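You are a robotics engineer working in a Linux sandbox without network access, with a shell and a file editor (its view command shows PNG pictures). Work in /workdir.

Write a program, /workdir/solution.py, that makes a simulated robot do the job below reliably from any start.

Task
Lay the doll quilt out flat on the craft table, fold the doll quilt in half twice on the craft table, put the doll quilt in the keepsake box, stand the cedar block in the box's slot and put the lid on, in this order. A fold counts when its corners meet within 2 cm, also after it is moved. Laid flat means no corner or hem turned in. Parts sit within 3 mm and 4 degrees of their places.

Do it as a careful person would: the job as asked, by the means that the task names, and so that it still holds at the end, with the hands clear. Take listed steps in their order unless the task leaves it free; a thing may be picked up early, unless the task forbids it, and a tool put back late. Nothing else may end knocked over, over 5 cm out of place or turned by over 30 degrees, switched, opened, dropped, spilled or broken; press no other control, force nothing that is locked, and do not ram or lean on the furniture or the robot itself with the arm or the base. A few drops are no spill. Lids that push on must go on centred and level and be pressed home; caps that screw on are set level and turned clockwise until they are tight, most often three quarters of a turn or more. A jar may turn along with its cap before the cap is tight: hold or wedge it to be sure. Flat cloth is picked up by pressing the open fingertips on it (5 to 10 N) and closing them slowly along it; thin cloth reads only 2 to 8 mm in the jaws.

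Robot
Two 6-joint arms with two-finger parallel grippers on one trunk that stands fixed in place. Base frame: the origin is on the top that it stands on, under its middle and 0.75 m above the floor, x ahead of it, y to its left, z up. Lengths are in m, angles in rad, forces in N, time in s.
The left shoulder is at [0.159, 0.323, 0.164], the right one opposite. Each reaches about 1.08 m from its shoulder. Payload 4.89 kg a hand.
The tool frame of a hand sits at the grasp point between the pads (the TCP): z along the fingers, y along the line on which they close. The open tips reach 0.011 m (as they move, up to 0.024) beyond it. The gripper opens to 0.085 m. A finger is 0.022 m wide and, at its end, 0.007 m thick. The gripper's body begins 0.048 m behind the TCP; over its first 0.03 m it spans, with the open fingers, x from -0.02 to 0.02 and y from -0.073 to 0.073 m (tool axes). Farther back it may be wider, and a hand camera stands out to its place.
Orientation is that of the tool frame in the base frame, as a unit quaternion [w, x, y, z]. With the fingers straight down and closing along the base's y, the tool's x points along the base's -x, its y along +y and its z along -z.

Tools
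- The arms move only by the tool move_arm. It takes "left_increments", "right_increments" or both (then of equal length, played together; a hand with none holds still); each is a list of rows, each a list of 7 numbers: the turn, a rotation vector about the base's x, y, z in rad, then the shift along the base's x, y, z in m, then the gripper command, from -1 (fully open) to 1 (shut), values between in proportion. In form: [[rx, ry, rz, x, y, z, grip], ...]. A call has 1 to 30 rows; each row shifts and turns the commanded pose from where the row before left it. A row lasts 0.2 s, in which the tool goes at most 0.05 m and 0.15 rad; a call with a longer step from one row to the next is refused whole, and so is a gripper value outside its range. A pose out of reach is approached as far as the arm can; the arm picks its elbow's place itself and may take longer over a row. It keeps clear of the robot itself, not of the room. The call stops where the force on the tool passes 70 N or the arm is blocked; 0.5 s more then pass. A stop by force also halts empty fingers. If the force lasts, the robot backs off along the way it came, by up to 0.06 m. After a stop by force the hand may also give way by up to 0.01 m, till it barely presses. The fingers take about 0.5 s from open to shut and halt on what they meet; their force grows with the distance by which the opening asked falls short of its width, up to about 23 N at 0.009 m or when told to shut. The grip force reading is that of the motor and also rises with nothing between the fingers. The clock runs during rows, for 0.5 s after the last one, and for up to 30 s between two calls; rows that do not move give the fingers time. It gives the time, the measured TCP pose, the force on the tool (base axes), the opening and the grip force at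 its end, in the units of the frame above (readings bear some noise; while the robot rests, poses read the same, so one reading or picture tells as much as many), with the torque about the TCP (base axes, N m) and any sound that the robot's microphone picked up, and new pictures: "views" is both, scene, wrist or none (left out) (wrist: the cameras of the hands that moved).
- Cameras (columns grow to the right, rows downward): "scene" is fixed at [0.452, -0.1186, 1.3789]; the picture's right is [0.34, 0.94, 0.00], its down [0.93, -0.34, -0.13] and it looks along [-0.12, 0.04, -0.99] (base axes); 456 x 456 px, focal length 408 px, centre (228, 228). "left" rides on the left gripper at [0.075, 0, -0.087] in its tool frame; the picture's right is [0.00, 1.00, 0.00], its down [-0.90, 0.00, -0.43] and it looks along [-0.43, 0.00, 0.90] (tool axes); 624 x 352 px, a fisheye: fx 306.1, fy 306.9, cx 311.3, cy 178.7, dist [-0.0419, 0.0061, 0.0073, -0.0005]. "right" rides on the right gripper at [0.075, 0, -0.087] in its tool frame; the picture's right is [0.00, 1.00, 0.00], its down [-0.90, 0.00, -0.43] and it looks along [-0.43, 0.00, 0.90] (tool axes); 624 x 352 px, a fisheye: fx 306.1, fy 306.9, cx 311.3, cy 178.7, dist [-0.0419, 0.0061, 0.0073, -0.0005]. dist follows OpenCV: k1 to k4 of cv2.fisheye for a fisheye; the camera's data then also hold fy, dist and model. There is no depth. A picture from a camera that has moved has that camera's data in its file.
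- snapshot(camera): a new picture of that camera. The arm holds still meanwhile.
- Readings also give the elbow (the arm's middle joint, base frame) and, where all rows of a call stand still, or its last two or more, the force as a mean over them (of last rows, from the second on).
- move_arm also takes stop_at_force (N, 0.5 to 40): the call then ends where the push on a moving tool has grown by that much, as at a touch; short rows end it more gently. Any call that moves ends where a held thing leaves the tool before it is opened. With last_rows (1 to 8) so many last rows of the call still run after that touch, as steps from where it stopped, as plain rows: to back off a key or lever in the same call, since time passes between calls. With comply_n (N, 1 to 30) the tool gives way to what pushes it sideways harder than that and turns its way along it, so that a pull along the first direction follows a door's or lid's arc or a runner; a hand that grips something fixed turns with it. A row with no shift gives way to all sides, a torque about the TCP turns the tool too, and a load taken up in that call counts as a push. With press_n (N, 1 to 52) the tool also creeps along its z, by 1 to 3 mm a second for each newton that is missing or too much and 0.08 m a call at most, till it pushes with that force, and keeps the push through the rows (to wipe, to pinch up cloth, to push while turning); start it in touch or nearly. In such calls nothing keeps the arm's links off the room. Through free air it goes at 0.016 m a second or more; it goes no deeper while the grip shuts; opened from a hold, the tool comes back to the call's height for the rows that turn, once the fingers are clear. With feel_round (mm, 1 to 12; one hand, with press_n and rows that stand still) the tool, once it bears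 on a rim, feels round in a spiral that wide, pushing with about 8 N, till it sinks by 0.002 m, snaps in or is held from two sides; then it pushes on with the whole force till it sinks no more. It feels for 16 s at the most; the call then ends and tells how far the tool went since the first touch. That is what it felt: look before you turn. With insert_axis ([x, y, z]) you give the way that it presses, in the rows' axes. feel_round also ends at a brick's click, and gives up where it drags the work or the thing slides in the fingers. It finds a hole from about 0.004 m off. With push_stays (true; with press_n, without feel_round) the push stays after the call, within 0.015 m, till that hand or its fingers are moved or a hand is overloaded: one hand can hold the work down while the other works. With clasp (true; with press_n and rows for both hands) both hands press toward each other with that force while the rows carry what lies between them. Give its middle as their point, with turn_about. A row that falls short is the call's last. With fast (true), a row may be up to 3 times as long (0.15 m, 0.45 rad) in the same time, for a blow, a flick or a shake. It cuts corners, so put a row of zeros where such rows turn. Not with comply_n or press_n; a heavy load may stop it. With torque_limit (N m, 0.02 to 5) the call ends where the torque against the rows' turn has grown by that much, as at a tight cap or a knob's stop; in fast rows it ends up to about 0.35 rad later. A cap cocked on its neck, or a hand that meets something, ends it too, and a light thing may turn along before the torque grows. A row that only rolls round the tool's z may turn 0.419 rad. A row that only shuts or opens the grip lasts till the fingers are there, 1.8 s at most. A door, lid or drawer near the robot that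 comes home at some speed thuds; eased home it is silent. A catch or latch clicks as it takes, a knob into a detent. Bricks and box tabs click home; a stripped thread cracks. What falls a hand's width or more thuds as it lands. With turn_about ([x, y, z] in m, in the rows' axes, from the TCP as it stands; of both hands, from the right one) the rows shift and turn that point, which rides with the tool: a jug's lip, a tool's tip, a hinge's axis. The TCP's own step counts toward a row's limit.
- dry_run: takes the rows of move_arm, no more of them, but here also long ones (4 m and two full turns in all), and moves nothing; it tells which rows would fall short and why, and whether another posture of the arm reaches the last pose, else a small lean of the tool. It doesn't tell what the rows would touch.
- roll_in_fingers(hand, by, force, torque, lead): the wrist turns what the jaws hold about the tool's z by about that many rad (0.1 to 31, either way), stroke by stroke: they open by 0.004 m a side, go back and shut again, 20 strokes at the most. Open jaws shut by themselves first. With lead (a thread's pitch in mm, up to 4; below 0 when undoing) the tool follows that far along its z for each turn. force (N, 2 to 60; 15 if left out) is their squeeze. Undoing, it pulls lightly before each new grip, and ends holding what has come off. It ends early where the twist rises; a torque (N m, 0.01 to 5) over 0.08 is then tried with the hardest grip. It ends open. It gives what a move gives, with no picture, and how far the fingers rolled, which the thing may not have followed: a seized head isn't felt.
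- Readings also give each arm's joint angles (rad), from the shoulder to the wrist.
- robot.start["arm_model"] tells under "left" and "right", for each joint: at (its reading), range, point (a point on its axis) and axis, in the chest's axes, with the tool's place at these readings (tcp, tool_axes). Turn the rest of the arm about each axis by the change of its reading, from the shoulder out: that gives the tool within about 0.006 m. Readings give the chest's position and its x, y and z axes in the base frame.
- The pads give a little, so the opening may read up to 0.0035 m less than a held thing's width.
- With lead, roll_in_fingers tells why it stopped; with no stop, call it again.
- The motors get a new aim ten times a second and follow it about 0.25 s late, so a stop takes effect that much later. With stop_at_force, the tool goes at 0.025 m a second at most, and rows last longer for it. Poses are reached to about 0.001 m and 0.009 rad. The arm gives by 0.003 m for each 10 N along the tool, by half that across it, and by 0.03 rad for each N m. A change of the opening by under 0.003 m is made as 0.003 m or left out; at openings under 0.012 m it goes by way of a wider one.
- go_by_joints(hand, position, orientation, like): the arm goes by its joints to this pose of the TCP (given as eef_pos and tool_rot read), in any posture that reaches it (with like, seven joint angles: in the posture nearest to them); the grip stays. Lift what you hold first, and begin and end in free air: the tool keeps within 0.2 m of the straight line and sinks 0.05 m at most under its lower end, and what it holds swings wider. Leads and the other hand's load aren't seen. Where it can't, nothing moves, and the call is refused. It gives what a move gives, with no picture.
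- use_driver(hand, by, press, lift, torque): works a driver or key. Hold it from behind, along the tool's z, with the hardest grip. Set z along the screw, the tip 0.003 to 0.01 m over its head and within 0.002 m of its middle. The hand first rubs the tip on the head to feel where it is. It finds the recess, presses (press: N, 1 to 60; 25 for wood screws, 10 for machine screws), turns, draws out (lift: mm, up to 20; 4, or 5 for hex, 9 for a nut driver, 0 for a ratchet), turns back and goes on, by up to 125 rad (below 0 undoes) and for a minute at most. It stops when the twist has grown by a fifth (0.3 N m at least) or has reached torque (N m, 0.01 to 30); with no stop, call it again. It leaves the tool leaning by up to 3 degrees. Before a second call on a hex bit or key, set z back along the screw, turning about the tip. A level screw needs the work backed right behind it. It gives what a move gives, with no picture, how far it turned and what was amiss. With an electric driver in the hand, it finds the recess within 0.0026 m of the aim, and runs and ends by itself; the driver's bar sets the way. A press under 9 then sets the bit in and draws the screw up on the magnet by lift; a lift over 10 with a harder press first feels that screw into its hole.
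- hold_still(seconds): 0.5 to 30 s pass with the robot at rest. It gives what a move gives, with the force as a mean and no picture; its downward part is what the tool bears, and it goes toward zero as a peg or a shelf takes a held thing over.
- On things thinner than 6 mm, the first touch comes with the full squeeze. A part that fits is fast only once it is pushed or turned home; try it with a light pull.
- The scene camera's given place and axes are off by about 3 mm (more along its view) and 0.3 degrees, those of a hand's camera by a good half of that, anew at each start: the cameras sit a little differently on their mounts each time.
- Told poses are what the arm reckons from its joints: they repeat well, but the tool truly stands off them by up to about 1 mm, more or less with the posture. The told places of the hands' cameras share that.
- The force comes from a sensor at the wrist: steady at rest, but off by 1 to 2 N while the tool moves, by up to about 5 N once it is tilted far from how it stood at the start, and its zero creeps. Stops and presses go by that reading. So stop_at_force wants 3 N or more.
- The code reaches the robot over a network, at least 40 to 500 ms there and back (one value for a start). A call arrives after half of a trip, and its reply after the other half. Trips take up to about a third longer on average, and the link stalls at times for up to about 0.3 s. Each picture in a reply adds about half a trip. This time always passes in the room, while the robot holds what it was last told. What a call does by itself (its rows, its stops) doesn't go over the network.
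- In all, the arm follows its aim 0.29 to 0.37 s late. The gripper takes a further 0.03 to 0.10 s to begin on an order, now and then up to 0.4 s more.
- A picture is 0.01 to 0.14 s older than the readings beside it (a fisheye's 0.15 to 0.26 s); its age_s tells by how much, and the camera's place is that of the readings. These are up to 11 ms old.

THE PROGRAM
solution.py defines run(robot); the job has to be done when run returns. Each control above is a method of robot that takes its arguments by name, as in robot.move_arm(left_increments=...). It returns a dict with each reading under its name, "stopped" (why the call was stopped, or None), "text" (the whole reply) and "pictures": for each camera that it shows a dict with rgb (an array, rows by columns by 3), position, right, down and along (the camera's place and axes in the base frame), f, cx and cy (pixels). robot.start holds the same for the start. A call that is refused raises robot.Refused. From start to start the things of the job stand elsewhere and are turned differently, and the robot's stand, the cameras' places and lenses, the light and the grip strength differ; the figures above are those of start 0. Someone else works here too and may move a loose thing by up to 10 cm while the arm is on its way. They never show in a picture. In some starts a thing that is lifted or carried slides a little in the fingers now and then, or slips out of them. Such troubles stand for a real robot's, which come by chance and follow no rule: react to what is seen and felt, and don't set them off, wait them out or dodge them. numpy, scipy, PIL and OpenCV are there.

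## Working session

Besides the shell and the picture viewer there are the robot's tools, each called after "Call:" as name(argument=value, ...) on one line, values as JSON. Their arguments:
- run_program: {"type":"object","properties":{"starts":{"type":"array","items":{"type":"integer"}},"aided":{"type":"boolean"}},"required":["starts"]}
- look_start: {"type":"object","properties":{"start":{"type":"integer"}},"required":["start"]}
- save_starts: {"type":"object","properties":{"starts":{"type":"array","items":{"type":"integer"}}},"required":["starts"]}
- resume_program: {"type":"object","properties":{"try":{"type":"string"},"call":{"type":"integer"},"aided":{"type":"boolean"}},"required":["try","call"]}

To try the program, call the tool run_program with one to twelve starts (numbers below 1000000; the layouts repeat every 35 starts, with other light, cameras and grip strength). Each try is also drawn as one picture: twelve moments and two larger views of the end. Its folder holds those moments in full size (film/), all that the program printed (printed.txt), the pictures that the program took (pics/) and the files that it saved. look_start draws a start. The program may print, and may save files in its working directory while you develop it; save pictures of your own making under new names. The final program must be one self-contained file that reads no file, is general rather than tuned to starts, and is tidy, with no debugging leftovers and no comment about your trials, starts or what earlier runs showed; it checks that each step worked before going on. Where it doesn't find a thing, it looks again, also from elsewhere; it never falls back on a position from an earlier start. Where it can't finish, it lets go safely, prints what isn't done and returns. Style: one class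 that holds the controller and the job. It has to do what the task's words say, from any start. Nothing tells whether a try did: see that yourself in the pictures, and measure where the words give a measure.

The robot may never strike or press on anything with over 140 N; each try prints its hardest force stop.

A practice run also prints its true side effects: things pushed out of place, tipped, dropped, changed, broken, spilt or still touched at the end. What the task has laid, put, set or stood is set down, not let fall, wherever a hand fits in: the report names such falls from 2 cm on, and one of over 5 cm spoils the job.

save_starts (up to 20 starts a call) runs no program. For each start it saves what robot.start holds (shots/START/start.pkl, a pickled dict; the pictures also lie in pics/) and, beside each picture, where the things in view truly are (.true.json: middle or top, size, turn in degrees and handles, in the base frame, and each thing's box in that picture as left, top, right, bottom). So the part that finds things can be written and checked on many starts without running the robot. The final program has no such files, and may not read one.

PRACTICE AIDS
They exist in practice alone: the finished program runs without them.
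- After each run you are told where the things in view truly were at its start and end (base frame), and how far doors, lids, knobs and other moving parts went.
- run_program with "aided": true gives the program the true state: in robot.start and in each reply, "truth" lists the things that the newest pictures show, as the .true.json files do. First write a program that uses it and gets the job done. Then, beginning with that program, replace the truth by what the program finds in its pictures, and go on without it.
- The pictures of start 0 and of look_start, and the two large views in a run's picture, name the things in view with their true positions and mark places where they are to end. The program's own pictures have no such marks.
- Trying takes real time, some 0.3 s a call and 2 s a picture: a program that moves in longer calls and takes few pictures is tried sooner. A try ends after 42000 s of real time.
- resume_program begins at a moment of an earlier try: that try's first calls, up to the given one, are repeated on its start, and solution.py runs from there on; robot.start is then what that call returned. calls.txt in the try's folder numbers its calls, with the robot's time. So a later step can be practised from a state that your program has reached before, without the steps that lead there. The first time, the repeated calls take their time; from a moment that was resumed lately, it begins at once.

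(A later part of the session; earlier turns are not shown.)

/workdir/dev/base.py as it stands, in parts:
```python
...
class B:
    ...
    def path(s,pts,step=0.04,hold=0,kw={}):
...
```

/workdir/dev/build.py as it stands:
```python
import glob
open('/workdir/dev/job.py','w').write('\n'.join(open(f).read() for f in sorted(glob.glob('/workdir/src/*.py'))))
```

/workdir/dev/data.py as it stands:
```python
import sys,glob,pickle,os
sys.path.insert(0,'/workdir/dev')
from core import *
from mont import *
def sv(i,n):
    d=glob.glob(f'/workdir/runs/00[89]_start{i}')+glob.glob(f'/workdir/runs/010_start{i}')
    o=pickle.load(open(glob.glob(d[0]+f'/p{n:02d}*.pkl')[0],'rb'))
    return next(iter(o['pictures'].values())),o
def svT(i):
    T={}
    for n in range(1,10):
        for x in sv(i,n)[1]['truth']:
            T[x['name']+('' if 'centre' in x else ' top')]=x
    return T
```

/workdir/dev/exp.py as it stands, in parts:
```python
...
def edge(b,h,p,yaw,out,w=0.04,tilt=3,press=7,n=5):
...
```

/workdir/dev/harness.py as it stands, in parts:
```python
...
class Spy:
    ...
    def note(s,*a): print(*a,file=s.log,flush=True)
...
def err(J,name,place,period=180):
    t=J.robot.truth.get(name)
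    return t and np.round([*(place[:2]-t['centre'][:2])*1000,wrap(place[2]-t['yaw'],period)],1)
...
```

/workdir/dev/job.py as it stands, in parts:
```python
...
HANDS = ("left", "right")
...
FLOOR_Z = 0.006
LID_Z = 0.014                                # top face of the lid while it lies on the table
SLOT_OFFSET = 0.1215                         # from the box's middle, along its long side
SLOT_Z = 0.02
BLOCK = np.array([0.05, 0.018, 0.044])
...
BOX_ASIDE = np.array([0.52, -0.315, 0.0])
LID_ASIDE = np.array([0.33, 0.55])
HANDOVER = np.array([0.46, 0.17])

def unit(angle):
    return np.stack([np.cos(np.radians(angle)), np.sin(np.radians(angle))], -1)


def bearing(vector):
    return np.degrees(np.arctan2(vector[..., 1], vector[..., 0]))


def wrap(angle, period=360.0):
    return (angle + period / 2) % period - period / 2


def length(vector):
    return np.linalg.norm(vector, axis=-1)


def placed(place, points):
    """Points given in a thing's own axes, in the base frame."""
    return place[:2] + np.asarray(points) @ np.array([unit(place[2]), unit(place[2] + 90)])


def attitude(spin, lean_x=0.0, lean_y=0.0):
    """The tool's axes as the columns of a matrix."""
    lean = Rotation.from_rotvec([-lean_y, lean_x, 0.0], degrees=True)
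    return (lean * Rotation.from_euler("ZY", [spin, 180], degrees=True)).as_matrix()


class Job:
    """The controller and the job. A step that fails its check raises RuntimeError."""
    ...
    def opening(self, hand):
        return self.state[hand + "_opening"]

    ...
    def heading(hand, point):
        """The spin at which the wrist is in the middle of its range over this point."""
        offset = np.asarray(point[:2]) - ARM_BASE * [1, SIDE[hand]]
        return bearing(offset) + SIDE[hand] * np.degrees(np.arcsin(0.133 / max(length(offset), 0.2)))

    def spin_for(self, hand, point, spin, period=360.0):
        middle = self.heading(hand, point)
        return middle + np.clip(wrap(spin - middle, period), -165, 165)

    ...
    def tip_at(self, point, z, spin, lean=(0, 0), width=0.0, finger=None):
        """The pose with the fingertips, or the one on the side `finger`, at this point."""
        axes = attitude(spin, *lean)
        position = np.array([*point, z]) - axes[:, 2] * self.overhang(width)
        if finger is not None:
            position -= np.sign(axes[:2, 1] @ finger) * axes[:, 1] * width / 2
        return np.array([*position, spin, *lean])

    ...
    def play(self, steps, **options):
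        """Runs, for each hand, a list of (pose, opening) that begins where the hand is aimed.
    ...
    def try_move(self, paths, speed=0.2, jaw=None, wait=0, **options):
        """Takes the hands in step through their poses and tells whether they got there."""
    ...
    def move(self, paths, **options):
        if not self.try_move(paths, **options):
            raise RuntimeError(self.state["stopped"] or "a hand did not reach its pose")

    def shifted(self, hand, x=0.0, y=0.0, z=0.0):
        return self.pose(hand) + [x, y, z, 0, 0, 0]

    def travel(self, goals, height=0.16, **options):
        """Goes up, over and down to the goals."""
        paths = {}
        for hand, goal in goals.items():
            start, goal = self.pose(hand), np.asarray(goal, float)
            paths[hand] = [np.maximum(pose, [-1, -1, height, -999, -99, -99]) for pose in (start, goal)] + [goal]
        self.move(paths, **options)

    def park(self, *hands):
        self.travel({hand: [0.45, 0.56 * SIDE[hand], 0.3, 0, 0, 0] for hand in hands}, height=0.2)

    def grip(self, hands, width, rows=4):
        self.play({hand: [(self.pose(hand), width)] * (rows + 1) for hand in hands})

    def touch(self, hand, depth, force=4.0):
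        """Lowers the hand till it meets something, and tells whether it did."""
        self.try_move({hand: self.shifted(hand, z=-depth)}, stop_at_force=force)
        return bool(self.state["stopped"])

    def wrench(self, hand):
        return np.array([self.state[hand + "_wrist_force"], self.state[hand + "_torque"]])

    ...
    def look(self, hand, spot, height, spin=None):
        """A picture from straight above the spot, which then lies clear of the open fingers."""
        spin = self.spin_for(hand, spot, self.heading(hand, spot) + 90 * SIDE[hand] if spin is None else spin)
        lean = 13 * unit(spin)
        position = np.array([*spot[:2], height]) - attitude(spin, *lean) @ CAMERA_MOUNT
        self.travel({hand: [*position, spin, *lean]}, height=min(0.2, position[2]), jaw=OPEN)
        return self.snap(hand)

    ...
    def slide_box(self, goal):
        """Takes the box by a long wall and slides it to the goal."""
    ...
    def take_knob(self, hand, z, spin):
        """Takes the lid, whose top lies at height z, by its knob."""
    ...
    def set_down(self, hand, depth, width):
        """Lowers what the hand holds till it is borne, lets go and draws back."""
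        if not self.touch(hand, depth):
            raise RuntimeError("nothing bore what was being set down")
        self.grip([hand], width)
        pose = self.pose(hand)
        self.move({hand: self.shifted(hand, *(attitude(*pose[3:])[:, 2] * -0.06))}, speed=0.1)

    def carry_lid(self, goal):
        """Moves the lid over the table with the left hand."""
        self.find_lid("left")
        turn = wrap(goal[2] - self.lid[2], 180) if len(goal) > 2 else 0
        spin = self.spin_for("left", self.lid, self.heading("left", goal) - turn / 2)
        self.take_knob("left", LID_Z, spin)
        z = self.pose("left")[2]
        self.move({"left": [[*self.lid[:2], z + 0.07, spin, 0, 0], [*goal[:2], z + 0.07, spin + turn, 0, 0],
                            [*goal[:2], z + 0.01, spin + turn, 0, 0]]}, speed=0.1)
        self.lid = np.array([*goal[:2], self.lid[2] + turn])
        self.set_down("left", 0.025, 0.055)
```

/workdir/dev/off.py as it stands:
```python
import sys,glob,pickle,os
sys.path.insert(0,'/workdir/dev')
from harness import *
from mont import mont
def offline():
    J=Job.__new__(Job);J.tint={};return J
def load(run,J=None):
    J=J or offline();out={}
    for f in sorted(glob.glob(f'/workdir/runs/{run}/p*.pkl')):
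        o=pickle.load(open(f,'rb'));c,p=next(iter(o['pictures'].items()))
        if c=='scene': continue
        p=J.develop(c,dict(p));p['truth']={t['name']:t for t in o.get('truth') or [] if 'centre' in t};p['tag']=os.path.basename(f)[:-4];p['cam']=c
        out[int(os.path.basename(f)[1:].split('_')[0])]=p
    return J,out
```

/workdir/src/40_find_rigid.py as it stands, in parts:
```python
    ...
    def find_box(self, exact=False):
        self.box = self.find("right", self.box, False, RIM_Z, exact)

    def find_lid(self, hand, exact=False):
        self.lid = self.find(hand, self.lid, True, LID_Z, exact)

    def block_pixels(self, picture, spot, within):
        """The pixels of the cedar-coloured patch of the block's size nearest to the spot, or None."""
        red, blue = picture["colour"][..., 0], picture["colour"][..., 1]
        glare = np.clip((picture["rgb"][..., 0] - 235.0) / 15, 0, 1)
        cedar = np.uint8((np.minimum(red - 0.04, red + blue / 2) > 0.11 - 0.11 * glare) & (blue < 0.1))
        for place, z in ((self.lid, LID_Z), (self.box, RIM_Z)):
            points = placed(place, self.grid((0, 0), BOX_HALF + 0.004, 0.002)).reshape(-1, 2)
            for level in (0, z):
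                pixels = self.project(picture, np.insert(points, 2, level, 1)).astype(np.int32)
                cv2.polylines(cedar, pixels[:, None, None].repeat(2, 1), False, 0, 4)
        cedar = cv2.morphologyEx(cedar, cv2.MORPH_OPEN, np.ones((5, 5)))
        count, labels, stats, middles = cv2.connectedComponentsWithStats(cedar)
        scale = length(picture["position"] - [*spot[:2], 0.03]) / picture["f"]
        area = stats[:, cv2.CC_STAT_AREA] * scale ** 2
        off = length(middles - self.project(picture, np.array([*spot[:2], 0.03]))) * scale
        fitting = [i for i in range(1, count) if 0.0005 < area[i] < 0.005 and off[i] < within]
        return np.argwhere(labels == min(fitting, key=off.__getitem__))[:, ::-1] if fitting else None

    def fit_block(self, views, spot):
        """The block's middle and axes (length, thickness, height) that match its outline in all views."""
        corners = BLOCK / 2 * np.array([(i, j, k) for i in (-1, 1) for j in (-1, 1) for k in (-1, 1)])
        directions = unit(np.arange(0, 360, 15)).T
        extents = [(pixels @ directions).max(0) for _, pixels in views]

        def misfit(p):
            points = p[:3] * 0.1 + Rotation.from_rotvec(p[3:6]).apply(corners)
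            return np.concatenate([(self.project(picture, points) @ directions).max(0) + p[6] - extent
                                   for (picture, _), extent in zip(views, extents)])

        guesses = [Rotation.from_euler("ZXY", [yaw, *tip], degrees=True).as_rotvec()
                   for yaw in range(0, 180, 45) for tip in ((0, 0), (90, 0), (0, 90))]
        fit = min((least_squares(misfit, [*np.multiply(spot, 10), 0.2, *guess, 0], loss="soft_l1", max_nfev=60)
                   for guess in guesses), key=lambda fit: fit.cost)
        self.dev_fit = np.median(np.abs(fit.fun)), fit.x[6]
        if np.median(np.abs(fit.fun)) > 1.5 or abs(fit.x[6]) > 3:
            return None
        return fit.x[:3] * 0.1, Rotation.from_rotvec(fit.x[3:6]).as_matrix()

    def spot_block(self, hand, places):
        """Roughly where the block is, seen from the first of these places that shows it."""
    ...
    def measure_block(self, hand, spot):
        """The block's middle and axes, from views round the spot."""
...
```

View /workdir/viz/a.png

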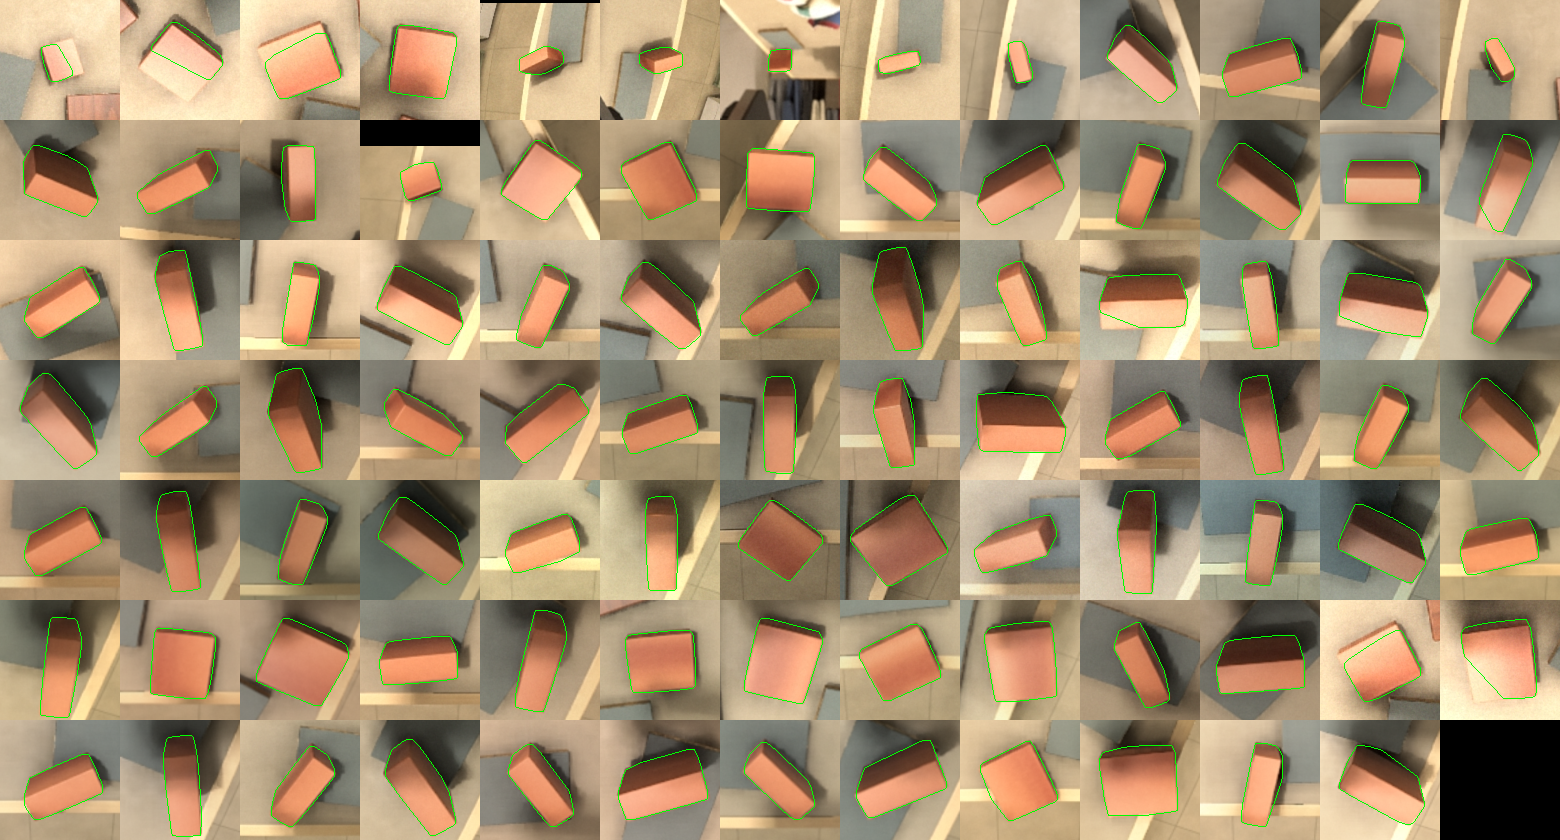

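```bash
cd /workdir && python - <<'E'
s=open('src/40_find_rigid.py').read()
s=s.replace('''        cedar = cv2.morphologyEx(cedar, cv2.MORPH_OPEN, np.ones((5, 5)))
        count, labels, stats, middles = cv2.connectedComponentsWithStats(cedar)
''','''        count, labels, stats, middles = cv2.connectedComponentsWithStats(cv2.erode(cedar, np.ones((4, 4))))
''').replace('0.0005 < area','0.0003 < area')
s=s.replace('''        return np.argwhere(labels == min(fitting, key=off.__getitem__))[:, ::-1] if fitting else None
''','''        if not fitting:
            return None
        # Glare bleaches the wood, so the patch is grown through it up to the next edge.
        away = cv2.distanceTransform(np.uint8(labels != min(fitting, key=off.__getitem__)), cv2.DIST_L2, 3)
        unsure = (away < 4) | (away * scale < 0.04) & (glare > 0.3)
        seeds = np.where(away == 0, 1, np.where(unsure, 0, 2)).astype(np.int32)
        return np.argwhere(cv2.watershed(np.ascontiguousarray(picture["rgb"]), seeds) == 1)[:, ::-1]
''')
open('src/40_find_rigid.py','w').write(s)
E
python dev/build.py; python dev/t_block.py
```

```text
065_start28 [ 0.132 -0.2    5.174] (array([-0.116, -0.373,  2.116]), array([0.029, 0.997, 0.077]), np.float64(0.28488295089658777)) 90 (np.float64(0.505437288329563), np.float64(-1.7237943568044207))
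065_start29 [ 0.094 -0.15   5.205] (array([0.613, 0.294, 3.792]), array([-0.011, -0.003,  1.   ]), np.float64(0.20168305094551897)) 0 (np.float64(0.7130368234729474), np.float64(-2.007459135294135))
065_start10 [ 0.129 -0.205  5.253] (array([-0.327,  0.711, -1.792]), array([ 0.176, -0.139,  0.974]), np.float64(-0.3559346133603185)) 15 (np.float64(1.0780841228375522), np.float64(-1.5516146974071483))
065_start33 [ 0.121 -0.218  5.262] (array([ 0.399, -0.674, -1.545]), array([ 0.023,  1.   , -0.016]), np.float64(0.030288100752812852)) 90 (np.float64(0.44206230463412766), np.float64(-1.9626813943450496))
```

View /workdir/viz/a.png

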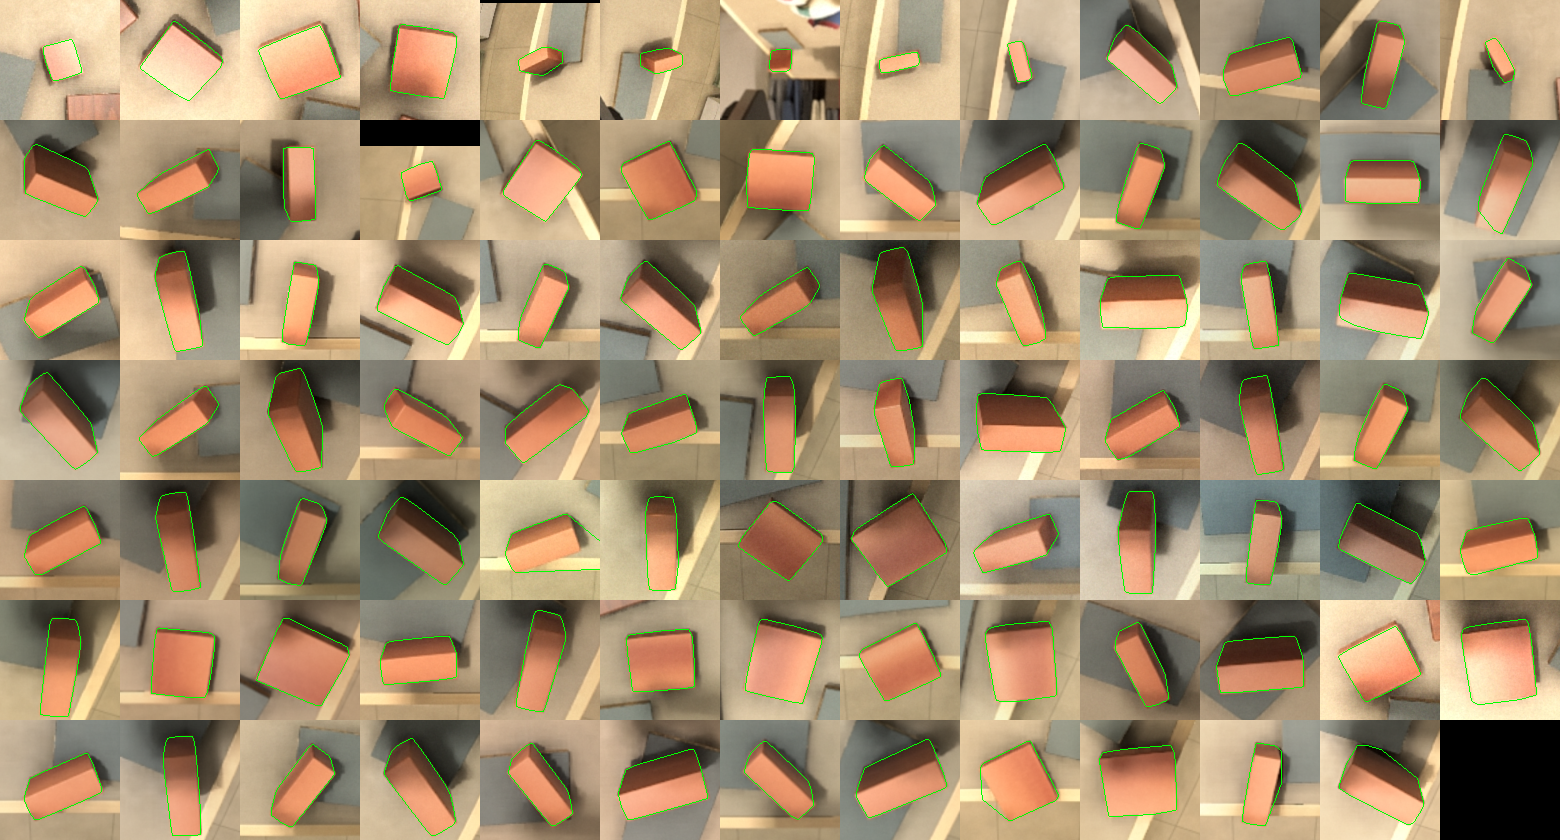

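```bash
cd /workdir && python - <<'E'
s=open('src/40_find_rigid.py').read()
s=s.replace('(away * scale < 0.04) & (glare > 0.3)','(away * scale < 0.04) & (glare > 0.3) & (red + blue > -0.12)')
s=s.replace('''                   for guess in guesses), key=lambda fit: fit.cost)
''','''                   for guess in guesses), key=lambda fit: fit.cost)
        fit = least_squares(misfit, fit.x, loss="cauchy", max_nfev=60)
''').replace('abs(fit.x[6]) > 3','abs(fit.x[6]) > 4')
open('src/40_find_rigid.py','w').write(s)
s=open('src/10_head.py').read()
s=s.replace('HANDOVER = np.array([0.46, 0.17])','HANDOVER = np.array([0.46, 0.08])')
s=s.replace('SLOT_OFFSET =','LID_ON_Z = 0.07\nSLOT_OFFSET =')
open('src/10_head.py','w').write(s)
s=open('src/60_rigid_steps.py').read()
a=s.index('    def carry_lid')
s=s[:a]+'''    def carry_lid(self, goal, lift):
        """Moves the lid over the table with the left hand."""
        self.find_lid("left")
        turn = wrap(goal[2] - self.lid[2], 180)
        spin = self.spin_for("left", self.lid, self.heading("left", goal) - turn / 2)
        self.take_knob("left", LID_Z, spin)
        z = self.pose("left")[2]
        self.move({"left": [[*self.lid[:2], z + lift, spin, 0, 0], [*goal[:2], z + lift, spin + turn, 0, 0],
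                            [*goal[:2], z + 0.01, spin + turn, 0, 0]]}, speed=0.1)
        self.lid = np.array([*goal[:2], self.lid[2] + turn])
        self.set_down("left", 0.025, 0.055)

    def take_block(self, hand, middle, axes):
        """Grips the block, and gives the fingertips' height and the lean at which it stands upright."""
        axes = axes * np.copysign(1, axes[2])
        top = axes[2].argmax()
        across = 1 if top == 0 else 0
        spin = self.spin_for(hand, middle, bearing(axes[:, across]) + 90, 180)
        lean = unit(bearing(axes[:, top])) * np.degrees(np.arccos(axes[2, top]))
        if top == 2:
            tips, lean = middle, lean * (length(lean) > 8)
        else:
            tips, lean = middle - 0.002 * axes[:, top], lean - 20 * unit(spin)
        pose = self.tip_at(tips[:2], max(tips[2], 0.007), spin, lean, BLOCK[across])
        above = pose - [*attitude(*pose[3:])[:, 2] * 0.04, 0, 0, 0]
        self.travel({hand: above}, height=0.13, jaw=BLOCK[across] + 0.018)
        self.try_move({hand: pose}, stop_at_force=5)
        if self.pose(hand)[2] > pose[2] + 0.007:
            raise RuntimeError("the fingers met something over the block")
        self.grip([hand], 0)
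        if abs(self.opening(hand) - BLOCK[across]) > 0.004:
            raise RuntimeError("the cedar block is not in the fingers")
        return 0 if top == 2 else 70

    def stand_block(self, hand, block):
        """Stands the block upright where both hands reach it."""
        lean = self.take_block(hand, *block)
        width = self.opening(hand)
        goal = self.tip_at(HANDOVER, BLOCK[2] / 2 + 0.012, 0, (lean, 0), width)
        self.travel({hand: goal}, height=0.11, speed=0.12)
        self.set_down(hand, 0.025, width + 0.02)

    def seat(self, hand, z, margin, press):
        """Lowers what the hand holds into its seat, where the tool is at height z, feeling for it."""
        self.touch(hand, self.pose(hand)[2] - z + 0.004)
        self.robot.note('touch', self.pose(hand)[2] - z, self.wrench(hand))
        if self.pose(hand)[2] > z + margin:
            self.play({hand: [(self.pose(hand), 0)] * 3}, press_n=press, feel_round=4)
            self.robot.note('felt', self.pose(hand)[2] - z, self.state["text"])
        return self.pose(hand)[2] < z + margin

    def slot_block(self, block):
        """Takes the upright block with the right hand and stands it in the slot."""
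        self.take_block("right", np.append(block[0][:2], BLOCK[2] / 2), block[1])
        z = self.pose("right")[2] + FLOOR_Z
        slot = placed(self.box, (0, SLOT_OFFSET))
        spin = self.spin_for("right", slot, self.box[2] + 90, 180)
        self.travel({"right": [*slot, z + 0.025, spin, 0, 0]}, height=z + 0.08, speed=0.1, wait=2)
        if not self.seat("right", z, 0.004, 10):
            raise RuntimeError("the cedar block did not go into the slot")
        self.grip(["right"], BLOCK[0] + 0.012)
        self.move({"right": self.shifted("right", z=0.1)}, speed=0.1)

    def cover_box(self, z):
        """Takes the lid, whose top lies at height z, with the right hand and sets it on the box."""
        turn = wrap(self.box[2] - self.lid[2], 180)
        spin = self.spin_for("right", self.lid, self.heading("right", (self.lid + self.box) / 2) - turn / 2)
        self.take_knob("right", z, spin)
        z = self.pose("right")[2] - z + LID_ON_Z
        self.travel({"right": [*self.box[:2], z + 0.016, spin + turn, 0, 0]}, height=z + 0.03, speed=0.1, wait=2)
        self.seat("right", z, 0.002, 12)
        self.grip(["right"], 0.055)
        self.move({"right": self.shifted("right", z=0.08)}, speed=0.1)
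'''
open('src/60_rigid_steps.py','w').write(s)
E
python dev/build.py; cat > solution.py <<'E'
import sys;sys.path.insert(0,'/workdir/dev')
from harness import *
import job
def run(robot):
    R=Spy(robot);J=Job(R)
    J.park(*HANDS);J.find_box();J.find_lid('left')
    J.slide_box(BOX_ASIDE)
    job.HANDOVER[:]=[0.62,0.12] if R.truth['doll quilt']['centre'][0]<0.42 else [0.6,-0.05]
    def be(b):
        t=R.truth['cedar block'];print('block',(b[0]-t['centre'])*1000,b[1][2],round(wrap(bearing(b[1][:2,0])-t['yaw'],180),1),t['tilt'],np.round(J.dev_fit,1))
    J.park('right')
    b=J.measure_block('left',J.spot_block('left',[(0.6,0.38)]));be(b)
    J.stand_block('left',b);J.park('left')
    J.find_box(True);print('box',err(J,'keepsake box',J.box,360))
    b=J.measure_block('right',HANDOVER);be(b)
    J.slot_block(b);J.park('right')
    J.carry_lid([0.38,0.34,J.box[2]],0.02);J.park('left')
    J.find_box(True);J.find_lid('right',True);print('lid',err(J,'keepsake box lid',J.lid))
    J.cover_box(LID_Z);J.look('right',J.box,0.45)
E
```

```text
(no output)
```

Call:
run_program(starts=[10,19,28,29,33,7,6,23,25,2,13,26], aided=true)

```text
start 10: the program crashed; ended at 195 s after 76 calls; force stops 0; side effects: none; picture: runs/066_start10/film.png
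truly, at the start (base frame, m): doll quilt middle [0.353, 0.1, 0.023], its own corners [[0.377, 0.071, 0.001], [0.442, 0.181, 0.033], [0.361, 0.223, 0.001], [0.324, 0.015, 0.003]], 26% lying open; craft table top [0.29, 0.1, 0.0], turned 90.0 degrees; keepsake box top [0.469, -0.134, 0.006], turned 168.0 degrees; keepsake box middle [0.465, -0.153, 0.032], turned 168.0 degrees; cedar block middle [0.619, 0.358, 0.028], turned -51.0 degrees; keepsake box lid middle [0.372, 0.475, 0.022], turned -163.0 degrees; cedar block board middle [0.625, 0.421, 0.004], turned 95.0 degrees
truly, at the end (base frame, m): doll quilt middle [0.353, 0.1, 0.023], its own corners [[0.377, 0.071, 0.001], [0.442, 0.181, 0.033], [0.361, 0.223, 0.001], [0.324, 0.015, 0.003]], 26% lying open; craft table top [0.29, 0.1, 0.0], turned 90.0 degrees; keepsake box top [0.521, -0.293, 0.006], turned 179.0 degrees; keepsake box middle [0.52, -0.312, 0.032], turned 179.0 degrees; cedar block middle [0.558, -0.106, 0.009], turned -136.0 degrees; keepsake box lid middle [0.372, 0.475, 0.022], turned -163.0 degrees; cedar block board middle [0.625, 0.421, 0.004], turned 95.0 degrees
block [-0.03   0.23  -1.514] [ 0.235 -0.148  0.961] -0.3 15 [ 1.1 -1.2]
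box [-0.7  1.4 -0.2]
block [-1.411  0.362 -0.829] [ 0.001 -0.002  1.   ] -0.5 0 [ 0.7 -1.2]
Traceback (most recent call last):
  File "solution.py", line 16, in run
    J.slot_block(b);J.park('right')
    ~~~~~~~~~~~~^^^
  File "/workdir/dev/job.py", line 487, in slot_block
    self.travel({"right": [*slot, z + 0.025, spin, 0, 0]}, height=z + 0.08, speed=0.1, wait=2)
    ~~~~~~~~~~~^^^^^^^^^^^^^^^^^^^^^^^^^^^^^^^^^^^^^^^^^^^^^^^^^^^^^^^^^^^^^^^^^^^^^^^^^^^^^^^
  File "/workdir/dev/job.py", line 162, in travel
    self.move(paths, **options)
    ~~~~~~~~~^^^^^^^^^^^^^^^^^^
  File "/workdir/dev/job.py", line 151, in move
    raise RuntimeError(self.state["stopped"] or "a hand did not reach its pose")
RuntimeError: stopped in row 21 (right hand): the held thing left the tool; the commanded pose is now the measured one

start 19: the program crashed; ended at 80 s after 41 calls; force stops 0; side effects: cedar block is still touched; picture: runs/066_start19/film.png
truly, at the start (base frame, m): doll quilt middle [0.447, 0.012, 0.02], its own corners [[0.46, -0.017, 0.001], [0.529, 0.107, 0.016], [0.442, 0.121, 0.001], [0.358, -0.118, 0.002]], 27% lying open; craft table top [0.34, 0.05, 0.0], turned 90.0 degrees; keepsake box top [0.512, -0.262, 0.006], turned 19.0 degrees; keepsake box middle [0.506, -0.244, 0.032], turned 19.0 degrees; cedar block middle [0.734, 0.35, 0.009], turned -127.0 degrees; keepsake box lid middle [0.435, 0.432, 0.022], turned -98.0 degrees; cedar block board middle [0.671, 0.325, 0.004], turned 105.0 degrees
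truly, at the end (base frame, m): doll quilt middle [0.447, 0.012, 0.02], its own corners [[0.46, -0.017, 0.001], [0.529, 0.107, 0.016], [0.442, 0.121, 0.001], [0.358, -0.118, 0.002]], 27% lying open; craft table top [0.34, 0.05, 0.0], turned 90.0 degrees; keepsake box top [0.52, -0.335, 0.006], turned 1.0 degrees; keepsake box middle [0.519, -0.316, 0.032], turned 1.0 degrees; cedar block middle [0.618, 0.017, 0.095], turned -93.0 degrees; keepsake box lid middle [0.435, 0.432, 0.022], turned -98.0 degrees; cedar block board middle [0.673, 0.327, 0.004], turned 106.0 degrees
block [-0.35  -0.294 -0.443] [-0.014 -1.     0.021] 0.5 90 [ 0.5 -1. ]
Traceback (most recent call last):
  File "solution.py", line 13, in run
    J.stand_block('left',b);J.park('left')
    ~~~~~~~~~~~~~^^^^^^^^^^
  File "/workdir/dev/job.py", line 469, in stand_block
    self.travel({hand: goal}, height=0.11, speed=0.12)
    ~~~~~~~~~~~^^^^^^^^^^^^^^^^^^^^^^^^^^^^^^^^^^^^^^^
  File "/workdir/dev/job.py", line 162, in travel
    self.move(paths, **options)
    ~~~~~~~~~^^^^^^^^^^^^^^^^^^
  File "/workdir/dev/job.py", line 151, in move
    raise RuntimeError(self.state["stopped"] or "a hand did not reach its pose")
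RuntimeError: a hand did not reach its pose

start 28: the program crashed; ended at 118 s after 53 calls; force stops 0; side effects: cedar block is still touched; picture: runs/066_start28/film.png
truly, at the start (base frame, m): doll quilt middle [0.355, 0.069, 0.024], its own corners [[0.38, 0.041, 0.001], [0.452, 0.135, 0.012], [0.328, 0.18, 0.001], [0.336, -0.036, 0.002]], 21% lying open; craft table top [0.29, 0.1, 0.0], turned 90.0 degrees; keepsake box top [0.483, -0.188, 0.006], turned 92.0 degrees; keepsake box middle [0.464, -0.189, 0.032], turned 92.0 degrees; cedar block middle [0.547, 0.337, 0.009], turned -62.0 degrees; keepsake box lid middle [0.352, 0.474, 0.022], turned 102.0 degrees
truly, at the end (base frame, m): doll quilt middle [0.355, 0.069, 0.024], its own corners [[0.38, 0.041, 0.001], [0.452, 0.135, 0.012], [0.328, 0.18, 0.001], [0.336, -0.036, 0.002]], 21% lying open; craft table top [0.29, 0.1, 0.0], turned 90.0 degrees; keepsake box top [0.52, -0.286, 0.006], turned 176.0 degrees; keepsake box middle [0.519, -0.305, 0.032], turned 176.0 degrees; cedar block middle [0.619, 0.124, 0.103], turned -90.0 degrees; keepsake box lid middle [0.352, 0.474, 0.022], turned 102.0 degrees; cedar block board middle [0.614, 0.392, 0.004], turned 84.0 degrees
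block [-0.199 -0.313  1.272] [-0.001 -1.     0.   ] 0.2 90 [ 0.5 -1. ]
Traceback (most recent call last):
  File "solution.py", line 13, in run
    J.stand_block('left',b);J.park('left')
    ~~~~~~~~~~~~~^^^^^^^^^^
  File "/workdir/dev/job.py", line 469, in stand_block
    self.travel({hand: goal}, height=0.11, speed=0.12)
    ~~~~~~~~~~~^^^^^^^^^^^^^^^^^^^^^^^^^^^^^^^^^^^^^^^
  File "/workdir/dev/job.py", line 162, in travel
    self.move(paths, **options)
    ~~~~~~~~~^^^^^^^^^^^^^^^^^^
  File "/workdir/dev/job.py", line 151, in move
    raise RuntimeError(self.state["stopped"] or "a hand did not reach its pose")
RuntimeError: a hand did not reach its pose

start 29: the program crashed; ended at 221 s after 101 calls; force stops 0; side effects: none; picture: runs/066_start29/film.png
truly, at the start (base frame, m): doll quilt middle [0.446, 0.144, 0.023], its own corners [[0.459, 0.111, 0.001], [0.554, 0.213, 0.015], [0.463, 0.222, 0.001], [0.365, 0.061, 0.004]], 26% lying open; craft table top [0.29, 0.1, 0.0], turned 90.0 degrees; keepsake box top [0.432, -0.247, 0.006], turned 1.0 degrees; keepsake box middle [0.432, -0.228, 0.032], turned 1.0 degrees; cedar block middle [0.652, 0.371, 0.03], turned 115.0 degrees; keepsake box lid middle [0.367, 0.468, 0.022], turned 35.0 degrees
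truly, at the end (base frame, m): doll quilt middle [0.445, 0.136, 0.021], its own corners [[0.46, 0.112, 0.001], [0.557, 0.2, 0.023], [0.497, 0.213, 0.001], [0.364, 0.06, 0.001]], 25% lying open; craft table top [0.29, 0.1, 0.0], turned 90.0 degrees; keepsake box top [0.52, -0.334, 0.006], turned 0.0 degrees; keepsake box middle [0.52, -0.315, 0.032], turned 0.0 degrees; cedar block middle [0.52, -0.194, 0.028], turned 180.0 degrees; keepsake box lid middle [0.382, 0.34, 0.023], turned 6.0 degrees; cedar block board middle [0.628, 0.415, 0.004], turned 86.0 degrees
block [0.899 0.473 4.122] [-0.008 -0.001 -1.   ] 0.2 0 [ 1.2 -2.2]
box [-0.4  0.8  0.2]
block [-0.057  0.11  -1.836] [0.058 0.024 0.998] -1.2 0 [ 1.3 -1.2]
Traceback (most recent call last):
  File "solution.py", line 18, in run
    J.find_box(True);J.find_lid('right',True);print('lid',err(J,'keepsake box lid',J.lid))
                     ~~~~~~~~~~^^^^^^^^^^^^^^
  File "/workdir/dev/job.py", line 318, in find_lid
    self.lid = self.find(hand, self.lid, True, LID_Z, exact)
               ~~~~~~~~~^^^^^^^^^^^^^^^^^^^^^^^^^^^^^^^^^^^^
  File "/workdir/dev/job.py", line 307, in find
    views = [self.fit_outline(self.look(hand, place, z + 0.36, place[2] + turn), z, place)
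                              ~~~~~~~~~^^^^^^^^^^^^^^^^^^^^^^^^^^^^^^^^^^^^^^^^
  File "/workdir/dev/job.py", line 225, in look
    self.travel({hand: [*position, spin, *lean]}, height=min(0.2, position[2]), jaw=OPEN)
    ~~~~~~~~~~~^^^^^^^^^^^^^^^^^^^^^^^^^^^^^^^^^^^^^^^^^^^^^^^^^^^^^^^^^^^^^^^^^^^^^^^^^^
  File "/workdir/dev/job.py", line 162, in travel
    self.move(paths, **options)
    ~~~~~~~~~^^^^^^^^^^^^^^^^^^
  File "/workdir/dev/job.py", line 151, in move
    raise RuntimeError(self.state["stopped"] or "a hand did not reach its pose")
RuntimeError: a hand did not reach its pose

start 33: the program crashed; ended at 119 s after 45 calls; force stops 0; side effects: cedar block is still touched; picture: runs/066_start33/film.png
truly, at the start (base frame, m): doll quilt middle [0.399, 0.094, 0.021], its own corners [[0.416, 0.063, 0.001], [0.49, 0.186, 0.006], [0.415, 0.185, 0.018], [0.318, -0.018, 0.002]], 30% lying open; craft table top [0.34, 0.05, 0.0], turned 90.0 degrees; keepsake box top [0.569, -0.223, 0.006], turned 82.0 degrees; keepsake box middle [0.55, -0.22, 0.032], turned 82.0 degrees; cedar block middle [0.718, 0.287, 0.009], turned 26.0 degrees; keepsake box lid middle [0.41, 0.416, 0.022], turned -39.0 degrees; cedar block board middle [0.676, 0.361, 0.004], turned 79.0 degrees
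truly, at the end (base frame, m): doll quilt middle [0.399, 0.094, 0.021], its own corners [[0.416, 0.063, 0.001], [0.49, 0.186, 0.006], [0.415, 0.185, 0.018], [0.318, -0.018, 0.002]], 30% lying open; craft table top [0.34, 0.05, 0.0], turned 90.0 degrees; keepsake box top [0.521, -0.339, 0.006], turned 2.0 degrees; keepsake box middle [0.52, -0.32, 0.032], turned 2.0 degrees; cedar block middle [0.623, 0.126, 0.102], turned 88.0 degrees; keepsake box lid middle [0.41, 0.416, 0.022], turned -39.0 degrees; cedar block board middle [0.676, 0.361, 0.004], turned 79.0 degrees
block [ 0.279 -0.483 -1.882] [-0.025  1.    -0.002] -0.1 90 [ 0.5 -1.9]
Traceback (most recent call last):
  File "solution.py", line 13, in run
    J.stand_block('left',b);J.park('left')
    ~~~~~~~~~~~~~^^^^^^^^^^
  File "/workdir/dev/job.py", line 469, in stand_block
    self.travel({hand: goal}, height=0.11, speed=0.12)
    ~~~~~~~~~~~^^^^^^^^^^^^^^^^^^^^^^^^^^^^^^^^^^^^^^^
  File "/workdir/dev/job.py", line 162, in travel
    self.move(paths, **options)
    ~~~~~~~~~^^^^^^^^^^^^^^^^^^
  File "/workdir/dev/job.py", line 151, in move
    raise RuntimeError(self.state["stopped"] or "a hand did not reach its pose")
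RuntimeError: a hand did not reach its pose

start 7: the program crashed; ended at 176 s after 80 calls; force stops 0; side effects: none; picture: runs/066_start7/film.png
truly, at the start (base frame, m): doll quilt middle [0.455, 0.159, 0.021], its own corners [[0.479, 0.128, 0.001], [0.546, 0.246, 0.024], [0.453, 0.302, 0.001], [0.377, 0.055, 0.001]], 29% lying open; craft table top [0.29, 0.1, 0.0], turned 90.0 degrees; keepsake box top [0.454, -0.221, 0.006], turned -71.0 degrees; keepsake box middle [0.472, -0.215, 0.032], turned -71.0 degrees; cedar block middle [0.639, 0.422, 0.03], turned 22.0 degrees; keepsake box lid middle [0.378, 0.467, 0.022], turned 100.0 degrees
truly, at the end (base frame, m): doll quilt middle [0.455, 0.159, 0.021], its own corners [[0.479, 0.128, 0.001], [0.546, 0.246, 0.024], [0.453, 0.302, 0.001], [0.377, 0.055, 0.001]], 29% lying open; craft table top [0.29, 0.1, 0.0], turned 90.0 degrees; keepsake box top [0.519, -0.327, 0.006], turned -3.0 degrees; keepsake box middle [0.52, -0.308, 0.032], turned -3.0 degrees; cedar block middle [0.6, -0.05, 0.022], turned 90.0 degrees; keepsake box lid middle [0.378, 0.467, 0.022], turned 100.0 degrees; cedar block board middle [0.623, 0.373, 0.004], turned 97.0 degrees
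block [ 0.911  0.576 -1.75 ] [0.001 0.    1.   ] -0.3 0 [ 0.7 -1.7]
box [ 0.9  0.3 -0.2]
Traceback (most recent call last):
  File "solution.py", line 15, in run
    b=J.measure_block('right',HANDOVER);be(b)
  File "/workdir/dev/job.py", line 386, in measure_block
    raise RuntimeError("the cedar block could not be measured")
RuntimeError: the cedar block could not be measured

start 6: the program crashed; ended at 149 s after 66 calls; force stops 0; side effects: none; picture: runs/066_start6/film.png
truly, at the start (base frame, m): doll quilt middle [0.513, 0.026, 0.021], its own corners [[0.524, -0.013, 0.001], [0.612, 0.051, 0.006], [0.565, 0.143, 0.001], [0.413, -0.085, 0.013]], 30% lying open; craft table top [0.34, 0.05, 0.0], turned 90.0 degrees; keepsake box top [0.505, -0.27, 0.006], turned -7.0 degrees; keepsake box middle [0.507, -0.251, 0.032], turned -7.0 degrees; cedar block middle [0.693, 0.288, 0.027], turned 126.0 degrees; keepsake box lid middle [0.428, 0.441, 0.022], turned 105.0 degrees
truly, at the end (base frame, m): doll quilt middle [0.513, 0.026, 0.02], its own corners [[0.525, -0.006, 0.001], [0.612, 0.051, 0.006], [0.566, 0.144, 0.001], [0.416, -0.089, 0.006]], 31% lying open; craft table top [0.34, 0.05, 0.0], turned 90.0 degrees; keepsake box top [0.52, -0.331, 0.006], turned -1.0 degrees; keepsake box middle [0.52, -0.312, 0.032], turned -1.0 degrees; cedar block middle [0.601, -0.05, 0.022], turned 89.0 degrees; keepsake box lid middle [0.428, 0.441, 0.022], turned 105.0 degrees; cedar block board middle [0.668, 0.349, 0.004], turned 94.0 degrees
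block [ 0.38   0.382 -2.964] [ 0.219 -0.122  0.968] 0.4 14 [ 0.4 -1.3]
box [-0.1  0.6 -0. ]
Traceback (most recent call last):
  File "solution.py", line 15, in run
    b=J.measure_block('right',HANDOVER);be(b)
  File "/workdir/dev/job.py", line 386, in measure_block
    raise RuntimeError("the cedar block could not be measured")
RuntimeError: the cedar block could not be measured

start 23: the program crashed; ended at 97 s after 41 calls; force stops 0; side effects: cedar block is still touched; picture: runs/066_start23/film.png
truly, at the start (base frame, m): doll quilt middle [0.428, 0.017, 0.021], its own corners [[0.452, -0.014, 0.001], [0.538, 0.069, 0.002], [0.425, 0.085, 0.001], [0.358, -0.1, 0.002]], 30% lying open; craft table top [0.34, 0.05, 0.0], turned 90.0 degrees; keepsake box top [0.532, -0.269, 0.006], turned -18.0 degrees; keepsake box middle [0.538, -0.251, 0.032], turned -18.0 degrees; cedar block middle [0.7, 0.442, 0.009], turned 175.0 degrees; keepsake box lid middle [0.433, 0.442, 0.022], turned -168.0 degrees; cedar block board middle [0.65, 0.364, 0.004], turned 79.0 degrees
truly, at the end (base frame, m): doll quilt middle [0.428, 0.016, 0.021], its own corners [[0.452, -0.014, 0.001], [0.538, 0.069, 0.002], [0.425, 0.085, 0.001], [0.358, -0.1, 0.002]], 30% lying open; craft table top [0.34, 0.05, 0.0], turned 90.0 degrees; keepsake box top [0.52, -0.334, 0.006], turned -1.0 degrees; keepsake box middle [0.52, -0.315, 0.032], turned -1.0 degrees; cedar block middle [0.614, 0.042, 0.098], turned 97.0 degrees; keepsake box lid middle [0.433, 0.442, 0.022], turned -168.0 degrees; cedar block board middle [0.65, 0.364, 0.004], turned 79.0 degrees
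block [0.726 0.207 3.117] [-0.     1.    -0.008] -0.9 90 [ 0.4 -1.8]
Traceback (most recent call last):
  File "solution.py", line 13, in run
    J.stand_block('left',b);J.park('left')
    ~~~~~~~~~~~~~^^^^^^^^^^
  File "/workdir/dev/job.py", line 469, in stand_block
    self.travel({hand: goal}, height=0.11, speed=0.12)
    ~~~~~~~~~~~^^^^^^^^^^^^^^^^^^^^^^^^^^^^^^^^^^^^^^^
  File "/workdir/dev/job.py", line 162, in travel
    self.move(paths, **options)
    ~~~~~~~~~^^^^^^^^^^^^^^^^^^
  File "/workdir/dev/job.py", line 151, in move
    raise RuntimeError(self.state["stopped"] or "a hand did not reach its pose")
RuntimeError: a hand did not reach its pose

start 25: the program crashed; ended at 108 s after 50 calls; force stops 0; side effects: cedar block is still touched; picture: runs/066_start25/film.png
truly, at the start (base frame, m): doll quilt middle [0.417, 0.044, 0.02], its own corners [[0.438, 0.013, 0.001], [0.511, 0.097, 0.007], [0.396, 0.168, 0.001], [0.307, -0.068, 0.002]], 28% lying open; craft table top [0.34, 0.05, 0.0], turned 90.0 degrees; keepsake box top [0.467, -0.24, 0.006], turned -86.0 degrees; keepsake box middle [0.486, -0.239, 0.032], turned -86.0 degrees; cedar block middle [0.605, 0.406, 0.009], turned 96.0 degrees; keepsake box lid middle [0.407, 0.426, 0.022], turned -162.0 degrees
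truly, at the end (base frame, m): doll quilt middle [0.417, 0.044, 0.02], its own corners [[0.438, 0.013, 0.001], [0.511, 0.097, 0.007], [0.396, 0.168, 0.001], [0.307, -0.068, 0.002]], 28% lying open; craft table top [0.34, 0.05, 0.0], turned 90.0 degrees; keepsake box top [0.518, -0.319, 0.006], turned -4.0 degrees; keepsake box middle [0.52, -0.3, 0.032], turned -4.0 degrees; cedar block middle [0.62, 0.126, 0.101], turned 88.0 degrees; keepsake box lid middle [0.407, 0.426, 0.022], turned -162.0 degrees; cedar block board middle [0.679, 0.351, 0.004], turned 98.0 degrees
block [-0.651 -1.136 -0.398] [-0.038  0.999  0.016] -1.1 90 [ 0.9 -2.9]
Traceback (most recent call last):
  File "solution.py", line 13, in run
    J.stand_block('left',b);J.park('left')
    ~~~~~~~~~~~~~^^^^^^^^^^
  File "/workdir/dev/job.py", line 469, in stand_block
    self.travel({hand: goal}, height=0.11, speed=0.12)
    ~~~~~~~~~~~^^^^^^^^^^^^^^^^^^^^^^^^^^^^^^^^^^^^^^^
  File "/workdir/dev/job.py", line 162, in travel
    self.move(paths, **options)
    ~~~~~~~~~^^^^^^^^^^^^^^^^^^
  File "/workdir/dev/job.py", line 151, in move
    raise RuntimeError(self.state["stopped"] or "a hand did not reach its pose")
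RuntimeError: a hand did not reach its pose

start 2: the program crashed; ended at 203 s after 83 calls; force stops 0; side effects: none; picture: runs/066_start2/film.png
truly, at the start (base frame, m): doll quilt middle [0.447, 0.121, 0.021], its own corners [[0.457, 0.089, 0.001], [0.557, 0.158, 0.007], [0.499, 0.234, 0.001], [0.356, 0.017, 0.001]], 29% lying open; craft table top [0.29, 0.1, 0.0], turned 90.0 degrees; keepsake box top [0.486, -0.197, 0.006], turned 104.0 degrees; keepsake box middle [0.468, -0.201, 0.032], turned 104.0 degrees; cedar block middle [0.601, 0.369, 0.03], turned 90.0 degrees; keepsake box lid middle [0.387, 0.477, 0.022], turned 96.0 degrees; cedar block board middle [0.601, 0.369, 0.004], turned 90.0 degrees
truly, at the end (base frame, m): doll quilt middle [0.447, 0.121, 0.021], its own corners [[0.457, 0.089, 0.001], [0.557, 0.158, 0.007], [0.499, 0.234, 0.001], [0.356, 0.017, 0.001]], 29% lying open; craft table top [0.29, 0.1, 0.0], turned 90.0 degrees; keepsake box top [0.52, -0.296, 0.006], turned 179.0 degrees; keepsake box middle [0.52, -0.315, 0.032], turned 179.0 degrees; cedar block middle [0.518, -0.435, 0.028], turned 0.0 degrees; keepsake box lid middle [0.329, 0.431, 0.022], turned 95.0 degrees; cedar block board middle [0.601, 0.369, 0.004], turned 90.0 degrees
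block [ 0.23  -0.305 -1.888] [0.006 0.009 1.   ] 0.2 0 [ 1.  -2.1]
box [-0.8  1.1  0.3]
block [ 0.301 -0.179 -3.947] [ 0.051 -0.019 -0.999] -0.7 0 [ 1.2 -1.6]
Traceback (most recent call last):
  File "solution.py", line 17, in run
    J.carry_lid([0.38,0.34,J.box[2]],0.02);J.park('left')
    ~~~~~~~~~~~^^^^^^^^^^^^^^^^^^^^^^^^^^^
  File "/workdir/dev/job.py", line 435, in carry_lid
    self.take_knob("left", LID_Z, spin)
    ~~~~~~~~~~~~~~^^^^^^^^^^^^^^^^^^^^^
  File "/workdir/dev/job.py", line 420, in take_knob
    raise RuntimeError("the lid's knob is not in the fingers")
RuntimeError: the lid's knob is not in the fingers

start 13: the program crashed; ended at 74 s after 40 calls; force stops 0; side effects: none; picture: runs/066_start13/film.png
truly, at the start (base frame, m): doll quilt middle [0.363, 0.107, 0.02], its own corners [[0.38, 0.079, 0.001], [0.453, 0.16, 0.001], [0.383, 0.196, 0.001], [0.276, -0.023, 0.002]], 27% lying open; craft table top [0.29, 0.1, 0.0], turned 90.0 degrees; keepsake box top [0.466, -0.269, 0.006], turned -75.0 degrees; keepsake box middle [0.484, -0.264, 0.032], turned -75.0 degrees; cedar block middle [0.657, 0.418, 0.027], turned 13.0 degrees; keepsake box lid middle [0.358, 0.497, 0.022], turned -114.0 degrees; cedar block board middle [0.609, 0.405, 0.004], turned 80.0 degrees
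truly, at the end (base frame, m): doll quilt middle [0.363, 0.107, 0.02], its own corners [[0.38, 0.079, 0.001], [0.453, 0.16, 0.001], [0.383, 0.196, 0.001], [0.276, -0.023, 0.002]], 27% lying open; craft table top [0.29, 0.1, 0.0], turned 90.0 degrees; keepsake box top [0.519, -0.33, 0.006], turned -1.0 degrees; keepsake box middle [0.52, -0.311, 0.032], turned -1.0 degrees; cedar block middle [0.657, 0.418, 0.027], turned 13.0 degrees; keepsake box lid middle [0.358, 0.497, 0.022], turned -114.0 degrees; cedar block board middle [0.609, 0.405, 0.004], turned 80.0 degrees
Traceback (most recent call last):
  File "solution.py", line 12, in run
    b=J.measure_block('left',J.spot_block('left',[(0.6,0.38)]));be(b)
  File "/workdir/dev/job.py", line 386, in measure_block
    raise RuntimeError("the cedar block could not be measured")
RuntimeError: the cedar block could not be measured

start 26: the program crashed; ended at 100 s after 47 calls; force stops 0; side effects: cedar block is still touched; picture: runs/066_start26/film.png
truly, at the start (base frame, m): doll quilt middle [0.477, 0.092, 0.02], its own corners [[0.492, 0.048, 0.001], [0.572, 0.166, 0.016], [0.513, 0.234, 0.001], [0.388, 0.005, 0.005]], 31% lying open; craft table top [0.29, 0.1, 0.0], turned 90.0 degrees; keepsake box top [0.486, -0.168, 0.006], turned -16.0 degrees; keepsake box middle [0.491, -0.149, 0.032], turned -16.0 degrees; cedar block middle [0.681, 0.455, 0.009], turned -63.0 degrees; keepsake box lid middle [0.38, 0.484, 0.022], turned 99.0 degrees
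truly, at the end (base frame, m): doll quilt middle [0.478, 0.092, 0.019], its own corners [[0.492, 0.048, 0.001], [0.572, 0.166, 0.016], [0.513, 0.234, 0.001], [0.377, -0.006, 0.001]], 31% lying open; craft table top [0.29, 0.1, 0.0], turned 90.0 degrees; keepsake box top [0.52, -0.326, 0.006], turned -1.0 degrees; keepsake box middle [0.521, -0.307, 0.032], turned -1.0 degrees; cedar block middle [0.61, 0.024, 0.098], turned -88.0 degrees; keepsake box lid middle [0.38, 0.484, 0.022], turned 99.0 degrees; cedar block board middle [0.612, 0.438, 0.004], turned 96.0 degrees
block [ 0.503 -0.084  0.963] [0.009 1.    0.023] -0.6 90 [ 0.4 -1.8]
Traceback (most recent call last):
  File "solution.py", line 13, in run
    J.stand_block('left',b);J.park('left')
    ~~~~~~~~~~~~~^^^^^^^^^^
  File "/workdir/dev/job.py", line 469, in stand_block
    self.travel({hand: goal}, height=0.11, speed=0.12)
    ~~~~~~~~~~~^^^^^^^^^^^^^^^^^^^^^^^^^^^^^^^^^^^^^^^
  File "/workdir/dev/job.py", line 162, in travel
    self.move(paths, **options)
    ~~~~~~~~~^^^^^^^^^^^^^^^^^^
  File "/workdir/dev/job.py", line 151, in move
    raise RuntimeError(self.state["stopped"] or "a hand did not reach its pose")
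RuntimeError: a hand did not reach its pose
```

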